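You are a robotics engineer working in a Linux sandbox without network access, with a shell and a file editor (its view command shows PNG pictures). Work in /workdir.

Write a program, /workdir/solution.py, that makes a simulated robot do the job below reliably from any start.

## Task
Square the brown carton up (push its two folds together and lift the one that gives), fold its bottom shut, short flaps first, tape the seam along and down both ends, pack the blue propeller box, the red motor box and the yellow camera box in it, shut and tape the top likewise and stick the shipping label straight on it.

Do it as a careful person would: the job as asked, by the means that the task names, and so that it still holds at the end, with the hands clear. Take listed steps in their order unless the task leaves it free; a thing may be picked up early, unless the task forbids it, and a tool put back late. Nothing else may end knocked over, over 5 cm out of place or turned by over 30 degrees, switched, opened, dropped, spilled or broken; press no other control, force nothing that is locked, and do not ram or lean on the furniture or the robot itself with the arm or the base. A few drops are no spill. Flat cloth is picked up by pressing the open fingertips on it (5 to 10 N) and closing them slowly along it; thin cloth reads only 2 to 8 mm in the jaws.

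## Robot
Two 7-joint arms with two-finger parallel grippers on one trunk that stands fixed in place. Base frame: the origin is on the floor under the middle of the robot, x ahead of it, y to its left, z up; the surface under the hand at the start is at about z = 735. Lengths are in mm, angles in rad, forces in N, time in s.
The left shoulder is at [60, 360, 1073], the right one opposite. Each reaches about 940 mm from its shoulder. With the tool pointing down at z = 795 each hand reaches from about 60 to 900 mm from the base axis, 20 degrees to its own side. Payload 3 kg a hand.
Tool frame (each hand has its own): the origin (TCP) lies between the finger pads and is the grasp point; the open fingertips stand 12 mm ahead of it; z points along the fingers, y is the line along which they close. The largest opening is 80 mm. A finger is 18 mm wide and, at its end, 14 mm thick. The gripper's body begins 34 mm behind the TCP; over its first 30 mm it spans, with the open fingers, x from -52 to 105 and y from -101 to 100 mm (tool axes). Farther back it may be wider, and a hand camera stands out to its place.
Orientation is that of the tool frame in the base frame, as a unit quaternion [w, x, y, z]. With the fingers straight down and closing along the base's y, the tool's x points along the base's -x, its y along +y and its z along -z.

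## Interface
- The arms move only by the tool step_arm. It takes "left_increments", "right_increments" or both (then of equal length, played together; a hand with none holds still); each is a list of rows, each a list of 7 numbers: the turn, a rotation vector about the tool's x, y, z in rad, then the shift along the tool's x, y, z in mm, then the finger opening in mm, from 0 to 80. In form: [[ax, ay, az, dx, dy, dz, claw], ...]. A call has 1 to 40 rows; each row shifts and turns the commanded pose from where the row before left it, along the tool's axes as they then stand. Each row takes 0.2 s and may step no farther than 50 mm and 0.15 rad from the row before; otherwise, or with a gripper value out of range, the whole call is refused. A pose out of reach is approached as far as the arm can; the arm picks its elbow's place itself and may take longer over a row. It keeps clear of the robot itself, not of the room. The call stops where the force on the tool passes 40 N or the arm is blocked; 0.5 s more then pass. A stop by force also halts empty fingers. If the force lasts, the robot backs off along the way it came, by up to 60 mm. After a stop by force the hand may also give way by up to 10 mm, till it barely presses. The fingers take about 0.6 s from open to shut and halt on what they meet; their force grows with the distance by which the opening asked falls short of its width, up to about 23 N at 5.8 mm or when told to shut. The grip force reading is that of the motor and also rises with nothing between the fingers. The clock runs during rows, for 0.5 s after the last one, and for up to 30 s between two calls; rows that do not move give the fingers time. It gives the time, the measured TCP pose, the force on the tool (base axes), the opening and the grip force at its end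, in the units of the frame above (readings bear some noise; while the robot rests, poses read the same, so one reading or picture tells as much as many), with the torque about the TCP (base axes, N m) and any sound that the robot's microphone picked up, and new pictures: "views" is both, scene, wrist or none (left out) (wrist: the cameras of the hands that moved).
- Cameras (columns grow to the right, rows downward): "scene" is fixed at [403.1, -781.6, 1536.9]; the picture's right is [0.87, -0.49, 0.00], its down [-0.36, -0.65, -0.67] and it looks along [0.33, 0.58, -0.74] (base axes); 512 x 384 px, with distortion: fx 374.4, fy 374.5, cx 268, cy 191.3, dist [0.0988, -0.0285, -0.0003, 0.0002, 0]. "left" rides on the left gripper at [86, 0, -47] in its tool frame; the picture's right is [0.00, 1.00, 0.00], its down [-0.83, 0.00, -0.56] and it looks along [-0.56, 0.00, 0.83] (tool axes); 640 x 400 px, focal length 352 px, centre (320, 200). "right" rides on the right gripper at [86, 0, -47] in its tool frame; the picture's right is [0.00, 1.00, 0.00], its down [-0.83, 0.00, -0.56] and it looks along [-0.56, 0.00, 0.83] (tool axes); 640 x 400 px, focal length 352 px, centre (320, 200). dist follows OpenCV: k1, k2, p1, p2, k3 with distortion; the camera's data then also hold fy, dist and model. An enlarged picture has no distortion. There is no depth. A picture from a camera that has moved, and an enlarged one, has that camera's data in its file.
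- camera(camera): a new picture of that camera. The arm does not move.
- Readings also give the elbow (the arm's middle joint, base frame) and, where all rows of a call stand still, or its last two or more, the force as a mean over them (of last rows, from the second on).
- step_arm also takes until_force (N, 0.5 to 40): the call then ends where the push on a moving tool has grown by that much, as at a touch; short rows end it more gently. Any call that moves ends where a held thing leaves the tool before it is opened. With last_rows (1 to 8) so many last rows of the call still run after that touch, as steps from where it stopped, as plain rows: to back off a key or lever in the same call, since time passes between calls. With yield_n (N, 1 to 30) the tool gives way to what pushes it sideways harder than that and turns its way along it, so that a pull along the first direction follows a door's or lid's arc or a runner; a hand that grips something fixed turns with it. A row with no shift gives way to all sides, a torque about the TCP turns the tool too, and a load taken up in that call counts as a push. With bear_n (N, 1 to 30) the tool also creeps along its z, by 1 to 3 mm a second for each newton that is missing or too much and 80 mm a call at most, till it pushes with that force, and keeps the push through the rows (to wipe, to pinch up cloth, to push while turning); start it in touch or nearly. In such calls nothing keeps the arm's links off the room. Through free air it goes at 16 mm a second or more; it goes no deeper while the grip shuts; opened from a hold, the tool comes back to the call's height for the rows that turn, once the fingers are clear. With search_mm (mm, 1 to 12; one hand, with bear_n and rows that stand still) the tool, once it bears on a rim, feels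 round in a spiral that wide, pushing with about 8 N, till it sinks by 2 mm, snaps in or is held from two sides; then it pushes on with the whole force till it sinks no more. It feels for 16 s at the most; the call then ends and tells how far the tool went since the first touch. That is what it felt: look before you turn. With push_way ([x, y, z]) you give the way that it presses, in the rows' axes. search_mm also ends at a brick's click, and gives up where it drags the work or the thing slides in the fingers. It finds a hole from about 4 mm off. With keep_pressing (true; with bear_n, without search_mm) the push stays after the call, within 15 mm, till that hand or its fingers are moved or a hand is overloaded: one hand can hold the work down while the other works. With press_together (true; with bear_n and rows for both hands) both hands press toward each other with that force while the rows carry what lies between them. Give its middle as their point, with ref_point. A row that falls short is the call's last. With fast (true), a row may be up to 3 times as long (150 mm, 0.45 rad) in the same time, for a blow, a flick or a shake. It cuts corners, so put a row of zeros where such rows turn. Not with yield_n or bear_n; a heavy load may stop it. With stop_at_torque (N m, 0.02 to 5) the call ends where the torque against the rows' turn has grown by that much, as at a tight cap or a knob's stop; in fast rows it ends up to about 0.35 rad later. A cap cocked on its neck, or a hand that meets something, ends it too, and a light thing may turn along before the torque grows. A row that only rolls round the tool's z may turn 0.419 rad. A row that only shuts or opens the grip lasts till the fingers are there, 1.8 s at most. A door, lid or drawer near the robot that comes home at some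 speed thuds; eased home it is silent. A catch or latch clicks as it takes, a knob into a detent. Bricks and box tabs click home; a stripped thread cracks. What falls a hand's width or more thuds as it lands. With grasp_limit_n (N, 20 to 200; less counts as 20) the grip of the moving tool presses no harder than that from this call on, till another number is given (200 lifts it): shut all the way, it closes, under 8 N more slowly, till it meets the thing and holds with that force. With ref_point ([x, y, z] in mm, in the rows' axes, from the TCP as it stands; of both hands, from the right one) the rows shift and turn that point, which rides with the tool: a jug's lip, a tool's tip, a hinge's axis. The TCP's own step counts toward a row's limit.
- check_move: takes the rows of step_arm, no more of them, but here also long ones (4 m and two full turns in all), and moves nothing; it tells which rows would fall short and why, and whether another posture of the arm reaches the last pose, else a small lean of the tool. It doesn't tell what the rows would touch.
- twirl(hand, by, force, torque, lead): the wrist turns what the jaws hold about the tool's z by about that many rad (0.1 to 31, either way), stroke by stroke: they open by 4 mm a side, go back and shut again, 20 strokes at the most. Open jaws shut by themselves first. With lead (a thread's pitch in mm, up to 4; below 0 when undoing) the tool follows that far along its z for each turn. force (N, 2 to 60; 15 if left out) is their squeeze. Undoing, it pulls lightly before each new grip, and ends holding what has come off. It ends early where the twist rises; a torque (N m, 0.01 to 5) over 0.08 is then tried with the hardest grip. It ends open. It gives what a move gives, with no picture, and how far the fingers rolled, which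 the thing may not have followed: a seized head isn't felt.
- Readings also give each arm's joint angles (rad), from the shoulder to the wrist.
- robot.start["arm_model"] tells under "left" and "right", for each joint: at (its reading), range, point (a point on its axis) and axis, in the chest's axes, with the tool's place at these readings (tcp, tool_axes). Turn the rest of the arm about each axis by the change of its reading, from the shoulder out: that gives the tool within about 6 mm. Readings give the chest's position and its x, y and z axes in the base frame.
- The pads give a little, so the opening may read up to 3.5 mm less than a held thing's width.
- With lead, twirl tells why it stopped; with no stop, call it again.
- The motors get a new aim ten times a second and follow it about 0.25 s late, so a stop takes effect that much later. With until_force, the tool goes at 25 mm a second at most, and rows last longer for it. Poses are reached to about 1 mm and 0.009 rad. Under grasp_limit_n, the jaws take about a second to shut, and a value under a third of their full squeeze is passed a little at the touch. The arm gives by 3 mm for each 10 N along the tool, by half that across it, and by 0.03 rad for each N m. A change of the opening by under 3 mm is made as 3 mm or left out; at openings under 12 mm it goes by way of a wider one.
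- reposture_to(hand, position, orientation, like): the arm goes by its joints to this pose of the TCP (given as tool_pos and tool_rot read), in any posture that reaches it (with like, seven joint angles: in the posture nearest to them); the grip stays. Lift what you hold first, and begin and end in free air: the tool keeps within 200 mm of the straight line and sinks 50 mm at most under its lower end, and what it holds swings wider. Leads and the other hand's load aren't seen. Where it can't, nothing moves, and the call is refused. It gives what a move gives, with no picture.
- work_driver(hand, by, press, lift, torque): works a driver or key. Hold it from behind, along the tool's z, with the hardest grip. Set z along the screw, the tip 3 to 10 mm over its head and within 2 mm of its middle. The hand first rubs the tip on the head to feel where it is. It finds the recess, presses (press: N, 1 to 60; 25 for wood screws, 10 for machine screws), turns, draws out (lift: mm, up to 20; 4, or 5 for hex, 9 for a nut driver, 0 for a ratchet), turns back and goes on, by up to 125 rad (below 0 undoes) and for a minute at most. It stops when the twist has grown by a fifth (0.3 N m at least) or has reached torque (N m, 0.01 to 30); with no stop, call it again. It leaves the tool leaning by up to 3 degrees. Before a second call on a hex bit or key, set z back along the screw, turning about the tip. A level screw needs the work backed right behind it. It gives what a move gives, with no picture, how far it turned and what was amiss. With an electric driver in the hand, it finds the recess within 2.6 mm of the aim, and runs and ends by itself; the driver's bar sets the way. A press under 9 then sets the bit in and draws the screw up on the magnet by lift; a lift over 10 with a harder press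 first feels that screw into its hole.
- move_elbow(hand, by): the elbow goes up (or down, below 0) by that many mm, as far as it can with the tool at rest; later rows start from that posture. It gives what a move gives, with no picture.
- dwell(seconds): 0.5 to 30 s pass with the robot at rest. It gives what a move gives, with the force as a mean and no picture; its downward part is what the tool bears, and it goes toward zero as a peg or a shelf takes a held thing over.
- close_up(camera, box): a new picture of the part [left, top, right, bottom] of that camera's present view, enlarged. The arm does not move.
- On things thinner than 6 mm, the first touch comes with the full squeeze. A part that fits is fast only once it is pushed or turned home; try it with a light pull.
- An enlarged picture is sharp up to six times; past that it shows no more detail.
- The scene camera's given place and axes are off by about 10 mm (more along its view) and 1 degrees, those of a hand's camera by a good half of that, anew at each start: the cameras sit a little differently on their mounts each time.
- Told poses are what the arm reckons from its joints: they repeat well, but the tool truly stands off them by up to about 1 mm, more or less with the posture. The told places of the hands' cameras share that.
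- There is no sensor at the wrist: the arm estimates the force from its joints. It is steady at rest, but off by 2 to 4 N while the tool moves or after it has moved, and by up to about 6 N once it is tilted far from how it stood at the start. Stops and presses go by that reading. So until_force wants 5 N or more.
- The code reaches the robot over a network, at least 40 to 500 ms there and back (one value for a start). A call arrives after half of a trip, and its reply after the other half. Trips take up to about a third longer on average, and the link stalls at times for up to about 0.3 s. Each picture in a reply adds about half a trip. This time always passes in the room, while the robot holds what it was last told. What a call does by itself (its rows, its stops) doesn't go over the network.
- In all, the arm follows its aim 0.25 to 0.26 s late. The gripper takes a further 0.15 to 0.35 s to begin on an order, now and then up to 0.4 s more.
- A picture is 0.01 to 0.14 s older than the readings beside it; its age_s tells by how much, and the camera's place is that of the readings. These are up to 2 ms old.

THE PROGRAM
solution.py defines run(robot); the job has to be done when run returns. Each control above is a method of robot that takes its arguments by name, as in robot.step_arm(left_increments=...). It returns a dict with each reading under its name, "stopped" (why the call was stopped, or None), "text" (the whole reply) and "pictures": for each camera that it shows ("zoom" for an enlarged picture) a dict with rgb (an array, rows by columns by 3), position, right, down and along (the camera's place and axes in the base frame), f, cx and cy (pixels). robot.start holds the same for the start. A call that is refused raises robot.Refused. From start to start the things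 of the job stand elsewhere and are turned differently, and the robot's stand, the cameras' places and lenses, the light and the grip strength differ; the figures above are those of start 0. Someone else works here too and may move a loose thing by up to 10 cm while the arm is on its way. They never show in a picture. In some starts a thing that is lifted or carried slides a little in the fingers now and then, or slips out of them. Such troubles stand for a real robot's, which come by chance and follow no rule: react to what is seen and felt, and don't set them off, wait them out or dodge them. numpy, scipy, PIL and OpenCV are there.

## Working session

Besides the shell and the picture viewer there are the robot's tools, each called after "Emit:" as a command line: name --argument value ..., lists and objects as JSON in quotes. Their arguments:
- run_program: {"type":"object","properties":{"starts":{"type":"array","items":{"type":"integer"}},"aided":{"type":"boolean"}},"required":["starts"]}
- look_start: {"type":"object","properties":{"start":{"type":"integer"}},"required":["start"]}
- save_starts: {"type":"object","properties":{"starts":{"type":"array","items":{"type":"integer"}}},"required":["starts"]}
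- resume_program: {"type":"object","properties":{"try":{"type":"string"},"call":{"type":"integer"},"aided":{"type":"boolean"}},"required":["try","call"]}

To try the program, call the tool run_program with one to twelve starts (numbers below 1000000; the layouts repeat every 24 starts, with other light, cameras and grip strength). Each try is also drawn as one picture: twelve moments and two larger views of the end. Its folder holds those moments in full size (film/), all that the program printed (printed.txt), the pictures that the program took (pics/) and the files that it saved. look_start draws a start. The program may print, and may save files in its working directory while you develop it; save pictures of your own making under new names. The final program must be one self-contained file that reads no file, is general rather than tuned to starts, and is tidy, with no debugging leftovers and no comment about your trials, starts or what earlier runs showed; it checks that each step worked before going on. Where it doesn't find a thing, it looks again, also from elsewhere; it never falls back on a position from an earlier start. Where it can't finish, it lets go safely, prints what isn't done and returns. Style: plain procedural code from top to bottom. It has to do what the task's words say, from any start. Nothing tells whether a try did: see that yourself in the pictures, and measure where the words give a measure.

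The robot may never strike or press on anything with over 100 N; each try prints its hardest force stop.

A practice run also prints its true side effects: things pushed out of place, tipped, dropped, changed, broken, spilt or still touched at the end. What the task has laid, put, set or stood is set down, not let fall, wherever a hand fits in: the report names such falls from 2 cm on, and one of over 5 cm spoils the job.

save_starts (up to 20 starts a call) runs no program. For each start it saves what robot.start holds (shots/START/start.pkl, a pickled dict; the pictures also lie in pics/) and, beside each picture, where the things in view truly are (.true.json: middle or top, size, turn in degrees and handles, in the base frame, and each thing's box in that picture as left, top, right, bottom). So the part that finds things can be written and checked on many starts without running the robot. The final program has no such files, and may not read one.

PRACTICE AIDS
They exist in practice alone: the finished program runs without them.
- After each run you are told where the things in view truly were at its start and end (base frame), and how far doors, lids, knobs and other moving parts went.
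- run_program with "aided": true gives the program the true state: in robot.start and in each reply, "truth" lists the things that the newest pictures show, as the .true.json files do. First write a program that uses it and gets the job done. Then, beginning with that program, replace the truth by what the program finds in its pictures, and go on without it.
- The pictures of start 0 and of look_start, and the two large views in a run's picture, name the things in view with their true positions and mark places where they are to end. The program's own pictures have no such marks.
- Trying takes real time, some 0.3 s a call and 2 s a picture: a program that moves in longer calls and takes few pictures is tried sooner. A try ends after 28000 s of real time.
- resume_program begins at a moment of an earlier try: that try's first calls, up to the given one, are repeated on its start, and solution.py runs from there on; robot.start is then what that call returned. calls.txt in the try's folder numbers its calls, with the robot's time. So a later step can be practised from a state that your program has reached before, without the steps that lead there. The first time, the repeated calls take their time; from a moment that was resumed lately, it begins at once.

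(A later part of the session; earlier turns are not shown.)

```bash
cd /workdir; cat src/6seal.py
```

```text
# ---------------------------------------------------------------- shutting and taping

SIDES = {'left': 1, 'right': -1}


def on_long_flap(hand, top, angle, arm, pitch, face=1):
    """Shut fingertips on the outer (or, with face -1, inner) face of the long flap on the hand's side."""
    middle, _, left = axes(S.carton, top - 2)
    out = left * SIDES[hand]
    normal = face * (out * cos(angle) + Z * sin(angle))
    point = middle + out * 86.5 + arm * (Z * cos(angle) - out * sin(angle)) + 2 * normal
    azimuth = min(S.carton[2], 12) - 90 if hand == 'left' else S.carton[2] + 90
    return touching(point, normal, pointing(azimuth, pitch))


def reach_across(goals, height, posture='across'):
    """Bring both hands from their own sides to their goals, with the left arm in a posture that suits."""
    middle, _, left = axes(S.carton, height)
    reposture((np.minimum(middle + left * 210, (660, 400, height)), *goals['left'][1:]), POSTURES[posture])
    travel(over=height - 60, **goals)


def short_flaps_are_down(top, spread):
    """Look into the carton: folded short flaps are much lighter than the gap between them."""
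    look_at_carton(top - 20, standing_edges(top, spread))
    picture = photograph('right')
    points = placed(S.carton[None], grid(vec(-54, 54, -26, 26), np.arange(40, 70, 3.), top - 4).reshape(-1, 3))[0]
    light = sample(shades(picture).mean(2), project(picture, points)).reshape(4, -1).mean(1)
    return min(light[:2] - light[2:]) > .27


def fold_long_flaps(top, spread):
    """Crease both long flaps from the sides, right down, so that they spring back no more than half way."""
    def arcs(*angles):
        return {hand: [on_long_flap(hand, top, angle, 58, 32) for angle in angles] for hand in HANDS}

    if not short_flaps_are_down(top, spread):
        raise Trouble('the short flaps did not stay down')
    reach_across({hand: back_off(path[0], 45) for hand, path in arcs(-spread - 12).items()}, top + 190)
    move(**arcs(-spread - 12), step=15)
    move(**arcs(*np.linspace(-spread, 85, 9)), step=10)
    move(**{hand: [shifted(path[0], -Z * 13)] for hand, path in arcs(85).items()}, step=4)
    move(**{hand: path + [back_off(path[-1], 70)] for hand, path in arcs(65, 40).items()}, step=15)


def hold_shut(top):
    """Press both long flaps shut near one end with the left hand's open fingers, and see where the seam lies."""
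    def pressing(z, opening):
        middle, ahead, _ = axes(S.carton, top + z + 12)
        return middle - ahead * 85, rot(Z, S.carton[2]) @ DOWN, opening

    travel(over=top + 110, right=viewpoint(vec(*S.carton[:2], top - 20), 400, S.carton[2] + 90, 15))
    reposture(shifted(pressing(140, 80), axes(S.carton)[2] * 110), POSTURES['down'])
    for attempt in range(3):
        look_at_carton(top - 20, standing_edges(top, -42), shut_edges(top), here=True)
        go('left', pressing(130, 80), pressing(80, 80))
        go('left', pressing(30, 80), pressing(22, 40), step=6)
        if not go('left', pressing(-9, 40), step=6, until_force=35) and pose('left')[0][2] < top + 16:
            return look_at_carton(top - 20, shut_edges(top), here=True)
        go('left', pressing(130, 40), step=20)
    raise Trouble('the long flaps would not go shut')


def on_gun(middle, u, w, opening=0):
    """The right hand's grip on the tape gun whose nose points along u and whose roll stands out along w.

    The hand leans back so far that the handle's end bears on it and the heavy nose cannot droop.
    """
    return middle - u * 40 - w * 17, rot(w, -18.5) @ frame(-np.cross(u, w), -u), opening


def rolling(point, ahead, tilt, lean=0):
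    """The grip that puts the gun's roller at a point, nose down, its handle tilted back from 'ahead' and leant left."""
    up = rot(ahead, -lean) @ Z
    u, w = ahead * sin(tilt) - up * cos(tilt), ahead * cos(tilt) + up * sin(tilt)
    return on_gun(point - u * 141.5 + w * 50.5, u, w)


def at_gun_rest(place, opening=0):
    return on_gun(*axes(place, 764), opening)


def look_for_gun():
    """Look where the gun was last, and then over the right of the table."""
    views = around(vec(*S.gun[:2], 780) - X * 40, 330, lean=12)
    views += [viewpoint(vec(S.edge + 200, y, TABLE), 480, spin) for y, spin in ((-550, 0), (-350, 60), (-750, -45))]
    S.gun = seek('right', 'the tape gun', find_gun, views)


def room_at_gun(p, R, opening):
    """How well the right hand clears the carton in a pose, stays within its reach and within the range of its wrist."""
    twist = wrap(lean_and_spin(R)[1] - bearing(p - SHOULDER['right']) - 45)
    clearance = gap(p + hand_points(opening) @ R.T, [(S.carton, 125, 92, S.top + 10)])
    return min(clearance - 4, 785 - reach('right', p, R), 140 - abs(twist))


def draw_gun_home():
    """Press the fingertips on the hub of a gun that cannot be taken as it lies, and slide it toward its home."""
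    def pressing(share, spin, lean):
        place = S.gun + vec(*S.gun_home[:2] - S.gun[:2], np.clip(wrap(S.gun_home[2] - S.gun[2]), -70, 70)) * share
        hub = placed(place[None], vec(35, 10, 788)[None])[0, 0]
        outward = np.cross(Z, unit((hub - SHOULDER['right']) * (1, 1, 0)))
        return *touching(hub, Z, rot(outward, -lean) @ rot(Z, spin + place[2]) @ DOWN)[:2], 40

    shares = np.linspace(0, 1, 7)
    ways = [[pressing(share, spin, lean) for share in shares] for spin in range(0, 360, 15) for lean in (0, 15)]
    way = max(ways, key=lambda way: min(room_at_gun(*stop) for stop in way))
    if room_at_gun(*way[0]) < -3:
        raise Trouble('the tape gun is out of reach')
    travel(over=S.top + 60, right=shifted(way[0], Z * 30))
    go('right', way[0], step=6)
    go('right', *way, shifted(way[-1], Z * 40), step=12)


def take_gun():
    """Pick the gun up by its handle; False if the hand does not get at it where it lies."""
    for attempt in range(4):
        if room_at_gun(*at_gun_rest(S.gun, 80)) < 0:
            return False
        travel(over=900, right=shifted(at_gun_rest(S.gun, 80), Z * 75))
        if confirm_gun(photograph('right')):
            go('right', shifted(at_gun_rest(S.gun, 60), Z * 40))
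            if not go('right', at_gun_rest(S.gun, 60), step=12, until_force=12) and 18 < grip('right', 0) < 26:
                go('right', shifted(at_gun_rest(S.gun), Z * 45), step=15)
                return True
            grip('right', 60)
            go('right', shifted(S.aim['right'], Z * 100))
        look_for_gun()
    raise Trouble('the tape gun could not be picked up')


def put_gun_back():
    S.gun = S.gun_home
    place = at_gun_rest(S.gun)
    go('right', *swing('right', S.aim['right'], shifted(place, Z * 45)),
       *[shifted(place, Z * z) for z in (20, 13, 7, 3, 1)])
    grip('right', 60)
    go('right', shifted(S.aim['right'], Z * 130))


def steadying(place, top):
    """The left hand's open fingertips on the shut carton, beside the seam and clear of the gun at the near end."""
    middle, ahead, left = axes(place, top)
    return *touching(middle + ahead * 30 + left * 34, Z, rot(Z, place[2] - 90) @ rot(Y, -14) @ DOWN)[:2], 80


def tape_seam(top):
    """Roll tape up the far end, along the seam and down the near end, and cut it."""
    middle, ahead, left = axes(S.carton, top)

    def roller(x, z, tilt, y=0, lean=0):
        nose = ahead * sin(tilt) - Z * cos(tilt)
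        return rolling(middle + ahead * x + left * y + Z * z + nose * deeper, ahead, tilt, lean)

    end, deeper = 123.3, 0
    far, near = (-53, -60) if top == BOTTOM else (-48, -49)     # how far down the ends the roller goes
    go('right', roller(end, 815 - top, 42, -300, 22), roller(end + 30, far, 22, -155, 4), roller(end + 30, far, 8),
       *[roller(end + out, far, 8) for out in (22, 16, 12, 8, 4, 0, -3, -5, -5)])
    go('right', roller(end - 9, -25, 8), roller(end - 10, -5, 8), step=4)
    go('right', roller(end - 10, 8, 8), roller(end - 10, 19, 8),
       roller(end - 24, 19, 8), roller(end - 24, 7, 8), step=4)
    for _ in range(2):      # the arm gives by 6.5 mm when the roller presses as it should
        deeper += 6.5 - (pose('right')[0] - S.aim['right'][0])[2]
        go('right', roller(end - 24, 7, 8), step=4)
    go('right', roller(end - 55, 7, 8), step=6)
    holder = steadying(S.carton, top)
    go('left', shifted(S.aim['left'], Z * 18), shifted(S.aim['left'], Z * 35 - ahead * 20 + left * 40),
       shifted(S.aim['left'], Z * 50 + left * 230), step=25)
    go('right', roller(40, 6, 12), roller(-13, 6, 25), roller(-63, 6, 40),
       roller(20 - end, 5, 50), roller(10 - end, 5, 55), step=8)
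    travel(over=top + 70, left=shifted(holder, Z * 15))
    go('left', shifted(holder, -Z * 10), step=5)
    go('right', roller(-end - 10, 5, 60), roller(-end - 14, 0, 70), roller(-end - 14, -8, 85), step=5, turn=4)
    go('right', roller(-end + 1, -8, 85), roller(-end + 1, -8, 85), step=4)
    go('right', roller(-end + 1, near, 85), step=5)
    go('right', roller(-end - 4, near, 60), roller(-end - 4, near, 38), step=10, turn=4)
    away = [(-end - 30, near, 44), (-end - 36, near + 10, 40, -160), (20, 815 - top, 42, -300, 22)]
    move(right=[roller(*stop) for stop in away] + [shifted(at_gun_rest(S.gun_home), Z * 45)],
         left=[shifted(holder, -Z * 10), shifted(holder, Z * 30 + left * 60), shifted(holder, Z * 90 + left * 200)])


def taping_place():
    """Where the carton will stand: on the table, clear of its neighbours and within reach of both hands."""
    needs = [grid(np.linspace(-125, 125, 11), vec(-95, 100), TABLE), grid(vec(125, 160), vec(-35, 0, 35), TABLE),
             grid(np.linspace(-102, 102, 7), vec(130, 170, 210), TABLE), grid(vec(-45, 45), vec(250, 300, 350), TABLE)]
    points = np.vstack([need.reshape(-1, 3) for need in needs])     # the carton, the gun's nose and the left hand

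    def margins(place):
        middle, ahead, _ = axes(place, BOTTOM)
        p, R, _ = rolling(middle - ahead * 137, ahead, 80)
        return vec(place[0] - S.edge - 100, S.edge + 200 - place[0], place[1] - S.gun[1] - 290,
                   gap(placed(place[None], points)[0], [feeder()]) - 10,
                   np.linalg.norm(p - 207 * R[:, 2] - SHOULDER['right']) - 265,
                   800 - reach('right', *rolling(middle + ahead * 160, ahead, 8)[:2]),
                   770 - reach('left', *steadying(place, BOTTOM)[:2]))

    places = np.stack(np.meshgrid(np.arange(580, 700, 6.), np.arange(-210, -80, 10.), np.arange(0, 29, 4.)), -1)
    return min(places.reshape(-1, 3),
               key=lambda place: np.exp(-margins(place) / 8).sum() + abs(place[2]) / 100 + abs(place[1] + 130) / 300)


def shows_tape(picture, origin, along, across, stretch):
    """Whether the middle of a face differs in colour from its sides all along a stretch."""
    points = origin + np.arange(*stretch, 6)[:, None, None] * along + vec(-40, -11, 11, 40)[:, None] * across
    colours = sample(cv2.GaussianBlur(shades(picture), (0, 0), 1.2), project(picture, points))
    contrast = np.linalg.norm(colours[:, 1:3].mean(1) - colours[:, ::3].mean(1), axis=1)
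    return np.sum(contrast < .07) < 2


def is_taped(top):
    """Look at the seam and at both ends."""
    travel(over=top + 130, left=REST['left'], right=viewpoint(vec(*S.carton[:2], top - 20), 400, S.carton[2] + 90, 15))
    look_at_carton(top - 20, standing_edges(top, -42), shut_edges(top), here=True)
    middle, ahead, left = axes(S.carton, top)
    taped = shows_tape(photograph('right'), middle, ahead, left, (-114, 115))
    for end, spin, lean in ((1, 180, 18), (-1, 0, 0)):
        R = rot(Z, S.carton[2] + spin) @ rot(Y, lean) @ DOWN
        travel(over=top + 110, right=(middle + ahead * end * 225 + Z * 130 - R @ vec(86, 0, -47), R, 80))
        taped &= shows_tape(photograph('right'), middle + ahead * end * 123, -Z, left, (9, 52))
    return taped


def lose_gun():
    """Open the hand that the gun has slipped from; the gun lies somewhere below it."""
    S.gun = vec(*(pose('right')[0] - pose('right')[1] @ X * 40)[:2], S.gun[2])
    grip('right', 80)


def tape(top):
    """Hold the long flaps shut and tape them, until the tape is seen to lie as it should."""
    S.top = top
    for attempt in range(5):
        hold_shut(top)
        look_for_gun()
        if S.gun_home is None:
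            S.gun_home = S.gun
        try:
            if take_gun():
                tape_seam(top)
                put_gun_back()
        except Slipped:
            lose_gun()
        taped = is_taped(top)
        tidy_gun()
        if taped:
            return
    raise Trouble('the tape did not take')


def tidy_gun():
    """See that the gun lies where it was found."""
    for attempt in range(7):
        look_for_gun()
        if np.linalg.norm(S.gun[:2] - S.gun_home[:2]) < 20 and abs(wrap(S.gun[2] - S.gun_home[2])) < 12:
            return
        try:
            if take_gun():
                put_gun_back()
            else:
                draw_gun_home()
        except Slipped:
            lose_gun()
    raise Trouble('the tape gun could not be put back')
```

```bash
cd /workdir; cat src/7pack.py src/9run.py; cat off.py
```

```text
# ---------------------------------------------------------------- turning over and packing

def turn_over():
    """Take the carton between both hands by its long walls and turn it end over end."""
    def holding(turn, place, z, clearance):
        middle, _, left = axes(place, z)
        ways = {}
        for hand, side in SIDES.items():
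            R = rot(left, turn - 180) @ pointing(place[2] - 90 * side, -14 * cos(turn))
            ways[hand] = middle + left * side * (88.3 + clearance + 9 * abs(left @ R @ X)) - R @ Z * 12, R, 80
        return ways

    def through(*stops, **options):
        move(**{hand: [holding(*stop)[hand] for stop in stops] for hand in HANDS}, **options)

    start, goal = S.carton, S.standing
    travel(over=1040, right=holding(180, start, 1040, 60)['right'])
    go('right', *[holding(turn, start, 1040, 60)['right'] for turn in range(150, -1, -30)])
    reach_across(holding(0, start, 1020, 45), 1080, 'across, rolled')
    through((0, start, 851, 30), (0, start, 851, 10))
    through((0, start, 851, -6), step=4)
    if (force('left') - force('right')) @ axes(start)[2] < 10:
        raise Trouble('the carton is not between the hands')
    S.carrying = True
    through((0, start, 915, -6), step=15)
    through(*[(turn, start + (goal - start) * turn / 180, 915, -6) for turn in range(15, 181, 15)], turn=6)
    through((180, goal, 822, -6), step=18)
    through((180, goal, 807, -6), (180, goal, 807, 8), step=4)
    S.carrying = False
    through((180, goal, 830, 40), (180, goal, 960, 60))
    S.carton, S.clear = goal.copy(), 985


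def slide(goal, spread):
    """Take the upright carton by its right long flap, which is spread by this angle, and slide it to a place."""
    def pinching(place, arm, opening):
        middle, ahead, left = axes(place, TOP - 1)
        R = rot(ahead, spread) @ rot(Z, place[2]) @ DOWN
        return middle - left * 86.5 - R @ Z * arm, R, opening

    start = S.carton
    travel(over=990, right=pinching(start, 120, 50))
    go('right', pinching(start, 66, 50), step=15)
    if not 1 < grip('right', 0) < 7:
        raise Trouble('the long flap was missed')
    go('right', *[pinching(start + (goal - start) * share, 66, 0) for share in np.linspace(0, 1, 7)], step=15, turn=5)
    grip('right', 40)
    go('right', pinching(goal, 125, 40))
    S.carton = goal.copy()


def spread_long_flaps():
    """Bend the long top flaps outward, so that a hand fits in between them."""
    def arcs(*angles):
        return {hand: [on_long_flap(hand, TOP, angle, 68, 45, -1) for angle in angles] for hand in HANDS}

    reach_across({hand: shifted(path[0], Z * 60) for hand, path in arcs(24).items()}, 1030)
    move(**arcs(24, 12, 0, -15, -30, -45, -60, -75, -88, -97), step=10)
    move(**{hand: path + [shifted(path[-1], Z * 70)] for hand, path in arcs(-70, -50, -30).items()}, step=15)
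    rest('right')
    reposture((vec(*(axes(S.carton)[0] + axes(S.carton)[2] * 220)[:2], 1040), DOWN, 80), POSTURES['down'])


# How far to the left of the seam each box goes. The blue one lies across the floor and the others lie on it,
# so that all of them are clear of the short flaps' sweep.
PACKING = {'blue': 0, 'red': 40, 'yellow': -36}


def shows_inside(picture, colour, z):
    """Whether a box's colour shows within the carton's walls."""
    points = placed(S.carton[None], grid(np.arange(-110, 110, 3.), np.arange(-80, 80, 3.), z).reshape(-1, 3))[0]
    pixels = project(picture, points)
    seen = sample(colour_mask(picture, colour), pixels) * in_view(picture, pixels)
    return seen.sum() * 9 > 400


def lower_in(colour, hold, top):
    """Set the held box down in the carton, its top at this height; False if something is in its way."""
    middle, _, left = axes(S.carton)
    goal = held_at(vec(*(middle + left * PACKING[colour])[:2], S.carton[2] + 90), top, hold)
    travel(over=S.clear, left=(vec(*goal[0][:2], 965), goal[1]))
    blocked = go('left', shifted(goal, -Z), step=8, until_force=12) and pose('left')[0][2] > goal[0][2] + 12
    if not blocked:
        let_go(colour)
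    go('left', (vec(*goal[0][:2], S.clear), goal[1]), step=25)
    return not blocked


def pack(colour, floor):
    """Put a box into the carton, on top of what reaches up to this floor, and tell how high it stands."""
    for attempt in range(6):
        put_aside(colour)
        try:
            hold = take_box(colour, True)
            top = floor + S.boxes[colour][1][2]
            if hold is None:
                continue
            look_at_carton(TOP, OPEN)
            rest('right')
            if not lower_in(colour, hold, top):
                set_down(colour, S.boxes[colour][0], hold)
                continue
        except Slipped:
            top = floor + BOXES[colour][2]
        travel(over=S.clear, left=viewpoint(vec(*S.carton[:2], TOP), 250, S.carton[2] - 45, 15))
        if shows_inside(photograph('left'), colour, floor + 30):
            del S.boxes[colour]
            return top
        look_for_box(colour)
    raise Trouble(f'the {colour} box could not be packed')


def pack_boxes():
    floor = pack('blue', 738.5)
    pack('red', floor)
    pack('yellow', floor)


def crease_top_short_flaps():
    """Fold both short flaps in, and pinch them against the end walls so that they spring back to a right angle."""
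    middle, ahead, _ = axes(S.carton, 847)

    def hands(*stops):
        """Each stop is how far out the hands stand, the height of the fingertips and their opening."""
        R = {hand: rot(Z, S.carton[2] - 90 * side) @ rot(Y, 8) @ DOWN for hand, side in SIDES.items()}
        return {hand: [(middle - ahead * side * out + Z * z, R[hand], opening) for out, z, opening in stops]
                for hand, side in SIDES.items()}

    reposture(hands((140, 160, 0))['right'][0], POSTURES['right elbow out'], 'right')
    travel(over=960, **{hand: path[0] for hand, path in hands((157, 110, 0)).items()})
    move(**hands((157, 62, 0)), step=20)
    move(**hands((135, 62, 0), (130, 59, 20), (128, 52, 43), (126, 42, 60),
                 (125.5, 30, 74), (125.5, 16, 80), (125.5, 3, 80)), step=4)
    move(**hands((125.5, -34, 80)), step=8)
    for out, opening in ((122, 60), (119, 40), (117, 26), (116.5, 14)):
        with suppress(Slipped):
            move(**hands(*[(out, -34, opening)] * 3))
    move(**hands((117, -34, 40), (120, -34, 70), (122, -34, 70), (125, 10, 70), (135, 50, 70), (140, 110, 70)), step=15)


# ---------------------------------------------------------------- the job

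def square_carton():
    for attempt in range(3):
        drag_carton()
        if square_up(harder=attempt):
            step_onto_roof()
            return true_up()
    raise Trouble('the folds of the flat carton could not be caught')


def fold_bottom():
    crease_bottom_short_flaps()
    stand_bottom_up()
    fold_long_flaps(BOTTOM, 0)


def tape_bottom():
    tape(BOTTOM)


def open_top():
    turn_over()
    look_at_carton(TOP, standing_edges(TOP, 0, True))
    slide(S.upright, 0)
    look_at_carton(TOP, standing_edges(TOP, 0, True))
    spread_long_flaps()


def fold_top():
    rest('left')
    look_at_carton(TOP, OPEN)
    for attempt in range(2):
        crease_top_short_flaps()
        travel(over=960, left=REST['left'])
        if short_flaps_are_down(TOP, SPREAD):
            slide(S.standing, SPREAD)
            return fold_long_flaps(TOP, SPREAD)
    raise Trouble('the short flaps did not stay down')


def tape_top():
    tape(TOP)


def hands_clear():
    rest(*HANDS)


STEPS = {
    'finding the things': survey,
    'clearing room for the work': clear_the_table,
    'squaring the carton up': square_carton,
    'folding the bottom shut': fold_bottom,
    'taping the bottom': tape_bottom,
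    'turning the carton over': open_top,
    'packing the boxes': pack_boxes,
    'folding the top shut': fold_top,
    'taping the top': tape_top,
    'sticking the label on': stick_label,
    'taking the hands away': hands_clear,
}


def let_go_safely():
    """Lower what the hands hold until it rests, open them and draw them away."""
    S.aim = {hand: pose(hand) for hand in HANDS}
    loaded = [hand for hand in HANDS if S.claw[hand] == 0 and width(hand) > 1]
    if S.carrying:
        loaded = HANDS
    with suppress(Trouble, S.robot.Refused):
        if loaded == ['right'] and width('right') > 15:     # the tape gun
            go('right', shifted(S.aim['right'], Z * 60))
            travel(over=S.top + 190, right=shifted(at_gun_rest(S.gun_home), Z * 45))
            put_gun_back()
        elif loaded:
            drop = min(S.aim[hand][0][2] for hand in loaded) - TABLE - 25
            move(**{hand: [shifted(S.aim[hand], -Z * drop)] for hand in loaded}, step=8, until_force=8)
    with suppress(Trouble, S.robot.Refused):
        move(**{hand: [(*S.aim[hand], min(width(hand) + 20, 80))] * 3 for hand in HANDS})
        move(**{hand: [back_off(S.aim[hand], 70)] for hand in HANDS}, step=15)
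    with suppress(Trouble, S.robot.Refused):
        hands_clear()


def run(robot):
    begin(robot)
    for k, step in enumerate(STEPS.values()):
        try:
            step()
        except (Trouble, robot.Refused) as trouble:
            let_go_safely()
            print(f'Stopped, because {trouble}. Not done: ' + ', '.join(list(STEPS)[k:]) + '.')
            return
    print('The carton is packed, taped and labelled.')
import glob,pickle,time,sys
for f in sorted(glob.glob('/workdir/src/[1-9]*.py')): exec(open(f).read())
np.set_printoptions(suppress=True,precision=2,linewidth=200)
def load(path,opening=80):
    pics,st=pickle.load(open(path+'/pics.pkl','rb')); T={}
    for *_,t in pics:
        for x in t or []: T[x['name']]=x
    S.mount={h:np.zeros(6) for h in HANDS}
    return [dict(dict(opening=opening),**{**p,'hand':c,'truth':{x['name']:x for x in t or []},'n':n}) for n,c,p,t in pics],T,st
def show(ims,cols=3,sc=1,out='v/a.png'):
    ims=list(ims)+[0*ims[0]]*(-len(ims)%cols)
    cv2.imwrite(out,cv2.resize(np.vstack([np.hstack(ims[i:i+cols]) for i in range(0,len(ims),cols)]),None,fx=sc,fy=sc,interpolation=cv2.INTER_AREA)[...,::-1])
def draw(p,edges,place,im=None,col=(0,255,0)):
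    im=p['rgb'].copy() if im is None else im
    for e in edges:
        a,b=project(p,placed(vec(*place)[None],np.array(e[:2]))[0]); cv2.line(im,tuple((a*16).astype(int)),tuple((b*16).astype(int)),col,1,cv2.LINE_AA,4)
    return im
def err(p,t,dy=0,per=360): return None if p is None else (p-vec(*t['centre'][:2],0)+Z*(wrap(p[2]-t['yaw']-dy,per)-p[2])).round(1)
def ortho(p,place,z,xr,yr,res=.4,st=20):
    xs,ys=np.arange(*xr,res),np.arange(yr[1],yr[0],-res); G=grid(xs,ys,z).swapaxes(0,1); W=placed(vec(*place)[None],G.reshape(-1,3))[0].reshape(G.shape)
    o=sample(p['rgb'],project(p,W)).copy(); g=o.copy()
    if st:
        for v in range(-600,600,st): cv2.line(g,(int((v-xs[0])/res),0),(int((v-xs[0])/res),3000),(0,255,0) if v else (0,0,255)); cv2.line(g,(0,int((ys[0]-v)/res)),(3000,int((ys[0]-v)/res)),(0,255,0) if v else (0,0,255))
    return cv2.addWeighted(o,.7,g,.3,0)
```

```bash
cd /workdir; cat src/5carton.py src/8label.py
```

```text
# ---------------------------------------------------------------- squaring the carton

def look_at_flat(guess):
    middle = placed(guess[None], vec(0, -85, TABLE)[None])[0, 0]

    def finder(picture):
        place = find_carton(picture, FLAT, guess, 45, 20, least=.6)
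        return find_carton(picture, FLAT, guess, 130, 35) if place is None else place

    S.carton = seek('right', 'the carton', finder, around(middle, 430))


def drag(goal, spot, spin=0):
    """Press the right hand's open fingertips on a spot of the carton and slide it toward a place."""
    def pressing(place, lift=0):
        return placed(place[None], spot[None])[0, 0] + Z * lift, rot(Z, place[2] + spin) @ DOWN, 80

    way = goal - S.carton
    way[:2] += unit(way[:2]) * 6
    travel(over=spot[2] + 66, right=pressing(S.carton, 21))
    go('right', pressing(S.carton), step=6)
    go('right', pressing(S.carton + way * vec(.35, .5, .15)), pressing(S.carton + way), step=12, turn=3)
    go('right', pressing(S.carton + way, 36), step=18)


def drag_carton():
    """Slide the flat carton to the front of the table, where both hands reach it."""
    travel(over=S.clear, left=REST['left'])
    look_at_flat(S.carton)
    for attempt in range(6):
        way = S.lying - S.carton
        if np.linalg.norm(way[:2]) < 14 and abs(way[2]) < 4:
            return
        drag(S.lying, vec(0, -105, 754))
        look_at_flat(S.lying)
    raise Trouble('the flat carton could not be brought into reach')


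def square_up(harder):
    """Push the two folds together and swing the one that gives up; False if the carton did not open."""
    fold, _, left = axes(S.carton)
    fold, Rc, low = fold + left * 120, rot(Z, S.carton[2]), 16

    def stop(angle, squeeze):
        aside = max(9, 52 - 52 * cos(angle) / sin(angle)) - squeeze
        return fold + left * aside + Z * (low + 1.5 * (angle > 20)), Rc @ frame(-Z, Y), 50

    def catch(angle, squeeze):
        R = Rc @ rot(X, 6) @ DOWN
        corner = fold + left * (squeeze - 240 - 170 * cos(angle)) + Z * (170 * sin(angle) + 7.7 * cos(angle) + 2)
        return corner - Z * 80 * sin(6) - R @ vec(0, -40, 12), R, 80

    def through(*stages, step=6, **options):
        """Each stage is an angle of the walls and how far each hand presses in."""
        return move(left=[stop(*stage) for stage in stages], right=[catch(*stage) for stage in stages],
                    step=step, **options)

    def gives():
        """Push with about 29 N and lift the right fold; the hands come closer if the carton opens."""
        with suppress(Blocked):
            through((2, 11))
            push, flat = (force('left') - force('right')) @ left / 2, (pose('left')[0] - pose('right')[0]) @ left
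            if push > 10:
                full = min(1 + 10 * (29 + 1.5 * harder) / push, 19)
                through((2, full - 2), (2, full), (4, full), (6, full - 1))
                through((9, 10), (14, 6), (20, 5))
                return (pose('left')[0] - pose('right')[0]) @ left < flat - 5.5
        return False

    travel(over=S.clear, left=shifted(stop(2, -12), Z * 20), right=shifted(catch(2, -12), Z * 20))
    if through((2, -12), step=5, until_force=12):
        return False
    low += TABLE + 14.5 - .6 * harder - pose('left')[0][2]      # the fold gives only when it is pushed very low down
    if not gives():
        through((2, 3), (2, -12))
        return False
    for attempt in range(3):
        with suppress(Blocked):
            ahead = [angle for angle in (30, 45, 53, 60, 70, 80) if catch(angle, 5)[0][2] > pose('right')[0][2]]
            through(*[(angle, 5 - 2 * attempt) for angle in ahead], (90, 5))
            go('left', shifted(S.aim['left'], left * 25), shifted(S.aim['left'], left * 60 + Z * 150))
            S.carton = vec(*(fold - left * 125)[:2], S.carton[2])
            return True
    raise Trouble('the carton jammed half open')


def step_onto_roof():
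    """Walk the right hand's fingertips from the carton's edge onto its roof; one of them always stays pressed on."""
    left = axes(S.carton)[2]

    def stepping(foot, side, tilt, opening):
        R = rot(Z, S.carton[2]) @ rot(X, tilt) @ DOWN
        return foot - R @ vec(0, side * (opening / 2 + 7), 12), R, opening

    foot = S.aim['right'][0] + S.aim['right'][1] @ vec(0, 47, 12) - Z * 2
    openings = range(80, 15, -8)
    go('right', stepping(foot, 1, -7, 80), *[stepping(foot, 1, -7, o) for o in [*openings, 16, 16]], turn=3)
    foot = foot - left * 30
    go('right', stepping(foot, -1, 7, 16), *[stepping(foot, -1, 7, o) for o in [*openings[::-1], 80, 80]],
       stepping(foot - Z * 6, -1, 0, 80), turn=3)


def true_up():
    """Look into the lying carton and slide its roof until the walls stand plumb."""
    middle, ahead, _ = axes(S.carton, 820)

    def finder(picture):
        roof = find_carton(picture, ROOF, S.carton, 35, 10)
        return None if roof is None else (roof, find_rack(picture, roof))

    travel(over=S.clear, left=viewpoint(middle - ahead * 110 + Y * 190, 330, -20, 15))
    views = around(middle - ahead * 90, 330, (-20, -35), 15)
    for attempt in range(3):
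        roof, rack = seek('left', 'the squared carton', finder, views, here=attempt > 0)
        left = axes(roof)[2]
        S.carton = roof - left * rack
        if abs(rack + 2) < 1.6:
            return
        go('right', shifted(S.aim['right'], -left * (rack + 2)), step=4)
    if abs(rack + 2) > 3:
        raise Trouble('the carton would not stand square')


def crease_bottom_short_flaps():
    """Fold the short flaps into the lying carton, so far that they spring back to a right angle."""
    middle, ahead, left = axes(S.carton, 795)
    level = pointing(S.carton[2], 0)

    def pushing(side, angle):
        """The hand slants round the far flap's tip at first, and toward the end wall at last."""
        slant = np.interp(angle, (-15, 60, 90, 165), (-15 * (side < 0), 0, 0, 20 * side))
        arm = np.interp(angle, (0, 60, 110, 170), (70, 56, 47, 42))
        normal = left * side * cos(angle) - ahead * sin(angle)
        point = middle - ahead * (47 + arm * cos(angle)) + left * side * (118 - arm * sin(angle))
        return touching(point + 2 * normal, normal, rot(Z, slant) @ level)

    def outside(y):
        return middle - ahead * 160 + left * y, level

    near = vec(max(S.edge - 100, 390), S.carton[1] + 250, 940)
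    travel(over=960, left=(near, rot(Z, -45) @ DOWN, 0))
    reposture((near, level), POSTURES['level'])
    go('left', outside(170))
    for side in (1, -1):
        start = pushing(side, -17)
        go('left', back_off(start, 34), start, step=25)
        if go('left', *[pushing(side, angle) for angle in np.linspace(0, 182, 16)], step=8, turn=4, until_force=24):
            raise Trouble('a short flap jammed')
        eased = shifted(pushing(side, 165), -ahead * 10)
        go('left', eased, shifted(eased, -ahead * 60), outside(side * 60), step=15)
        go('right', shifted(S.aim['right'], left * 5 if side > 0 else Z * 40 - left * 10), step=8)


def stand_bottom_up():
    """Pinch the upper long flap and swing the carton on end."""
    S.clear = 1000
    S.carton = seek('right', 'the squared carton', lambda p: find_carton(p, ROOF, S.carton),
                    around(vec(*S.carton[:2], 910), 330, (90, 60, 0)))
    rest('right')
    middle, ahead, _ = axes(S.carton, 821.5)
    pinch, R = middle - ahead * 109 + Z * 87, pointing(S.carton[2], 0, -90)

    def carrying(share, lift):
        tip = 90 * min(share, 1)
        spin = (S.standing[2] + 90 - S.carton[2]) * share / 2
        Q = rot(Z, spin + S.carton[2]) @ rot(Y, tip) @ rot(Z, -S.carton[2])
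        spot = S.carton[:2] + (S.standing[:2] - S.carton[:2]) * share / 2
        return vec(*spot, TABLE + 137 * sin(tip) + 87 * cos(tip) + lift) + Q @ (pinch - middle), Q @ R

    go('left', (pinch - ahead * 75, R, 50))
    go('left', (pinch, R), step=15)
    if not 1 < grip('left', 0) < 7:
        raise Trouble('the long flap was missed')
    go('left', *[carrying(share, 20) for share in np.linspace(0, 2, 13)], step=25)
    go('left', carrying(2, 0), step=5)
    grip('left', 30)
    go('left', shifted(S.aim['left'], Z * 60))
    S.carton, S.clear, S.erect = S.standing.copy(), SAFE, True


def look_at_carton(z, *models, here=False):
    """Find the standing carton with the right hand's camera; it looks like one of the models."""
    def finder(picture):
        fits = [fit(picture, shades(picture), edges, S.carton, 110, 25) for edges in models]
        place, share = max(fits, key=lambda found: found[1])
        return place if share > .45 else None

    views = around(vec(*S.carton[:2], z), 400, S.carton[2] + vec(90, 60, 0), 15)
    S.carton = seek('right', 'the carton', finder, views, here)


# ---------------------------------------------------------------- labelling

def label_pinch(opening=56):
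    """The left hand, edgewise, at the label's free end, which bends up about a line 38 mm in as the fingers shut."""
    middle, ahead, _ = axes(S.label, 810)
    R = pointing(S.label[2], 40, -90)
    return middle - ahead * 19 - R @ Z * np.interp(opening, (0, 16, 30, 49), (38.5, 38.3, 36.7, 32)), R, opening


def look_for_label():
    S.label = seek('left', 'the label', find_label, around(vec(*S.label[:2], 810), 330, (0, -35, -70), 15))


def make_way_for_label():
    """Slide the carton aside if it stands where the hand has to be to take the label."""
    p, R, opening = label_pinch()
    hand = np.vstack([p - axes(S.label)[1] * back + hand_points(opening) @ R.T for back in (0, 18, 36)])

    def room(place):
        points = outline(place, (250, 180))
        return min(gap(hand, [(place, 125, 90, TOP)]), gap(points, [feeder(), (S.gun, 155, 65, 793)]))

    for attempt in range(4):
        look_at_carton(TOP - 20, shut_edges(TOP))
        if gap(hand, [(S.carton, 125, 90, TOP)]) > 12:
            return
        ranges = np.arange(S.edge + 95, 700, 10), np.arange(-330, -60, 10), np.arange(-8, 25, 8)
        places = np.stack(np.meshgrid(*ranges), -1).reshape(-1, 3)
        goal = max(places, key=lambda place: min(room(place), 30) - np.linalg.norm(place - S.carton) / 20)
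        rest('left')
        drag(goal, vec(0, 0, TOP + 3), 90)
        S.carton = goal
    raise Trouble('the carton could not be moved away from the label')


def bend_wrist(least):
    """Turn the left hand about its sixth joint alone, if that joint reads less than this many rad."""
    for attempt in range(3):
        (p, R), (bend, roll) = S.aim['left'], np.degrees(S.now['left_joint angles'][5:])
        if bend > np.degrees(least) - 8:
            return
        axis, pivot = R @ rot(Z, roll) @ Y, p + R @ rot(Z, roll) @ vec(88, 0, -207)
        turns = [rot(axis, angle) for angle in np.linspace(0, np.degrees(least) - bend, 6)[1:]]
        go('left', *[(pivot + Q @ (p - pivot), Q @ R) for Q in turns], step=25)


def take_label():
    """Pinch the label's free end and peel the label off its feeder."""
    pinch, ahead = label_pinch(), axes(S.label)[1]
    reposture(shifted(pinch, Z * 190 - ahead * 100), POSTURES['edgewise'])
    go('left', shifted(pinch, Z * 60 - ahead * 36), shifted(pinch, -ahead * 36), step=20)
    go('left', pinch, step=8)
    with suppress(Blocked):
        go('left', *[label_pinch(opening) for opening in (50, 44, 38, 30, 23, 16, 16, 16, 0, 0, 0)])
    go('left', shifted(label_pinch(0), Z * 98 - ahead * 39), step=6)
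    go('left', shifted(S.aim['left'], Z * 35), step=20)
    bend_wrist(.45)


def lay_label():
    """Trail the label's far end onto the left long flap, lower the rest, draw the fingers out and press it down."""
    middle, ahead, left = axes(S.carton, TOP)

    def trailing(x, z, pitch, opening=0):
        return middle + left * 45 + ahead * x + Z * z, pointing(S.carton[2], pitch, -90), opening

    reposture(trailing(-11, 180, 40), POSTURES['edgewise'])
    holder = touching(middle - left * 65 + ahead * 60, Z, pointing(S.carton[2] + 84, 45))
    travel(over=TOP + 80, right=shifted(holder, Z * 20))
    go('right', shifted(holder, -Z * 7), step=6)
    go('left', trailing(-11, 90, 40), step=20)
    go('left', trailing(-13, 75, 42), trailing(-22, 55, 48), trailing(-32, 35, 58), trailing(-38, 27, 65), step=6)
    grip('left', 24)
    go('left', trailing(-80, 27, 65, 24), step=5)
    go('left', trailing(-85, 70, 70, 24), trailing(19, 60, 90, 43), step=15)
    for x in (19, -9):
        go('left', trailing(x, 24, 90, 43), step=15)
        go('left', trailing(x, 6, 90, 43), trailing(x, 6, 90, 43), trailing(x, 24, 90, 43), step=6)
    move(left=[trailing(-9, 130, 90, 43)], right=[shifted(holder, Z * 60 - left * 60)], step=25)


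def label_slant():
    """By how much the label on the carton is turned from the seam, or None if there is no label on it."""
    travel(over=TOP + 130, left=REST['left'], right=viewpoint(vec(*S.carton[:2], TOP - 20), 400, S.carton[2] + 90, 15))
    look_at_carton(TOP - 20, shut_edges(TOP), here=True)
    middle, _, left = axes(S.carton)
    picture = photograph('right')
    guess = vec(*(middle + left * 45)[:2], S.carton[2])
    place, share = fit(picture, shades(picture), rectangle(-57, 57, -38, 38, TOP), guess, 45, 25)
    return wrap(place[2] - S.carton[2]) if share > .6 else None


def stick_label():
    rest('right')
    for attempt in range(3):
        look_for_label()
        make_way_for_label()
        rest('right')
        try:
            take_label()
            lay_label()
        except Slipped:
            grip('left', 40)
        slant = label_slant()
        if slant is not None:
            if abs(slant) > 6:
                raise Trouble('the label sits askew')
            return
    raise Trouble('the label did not come onto the carton')
```

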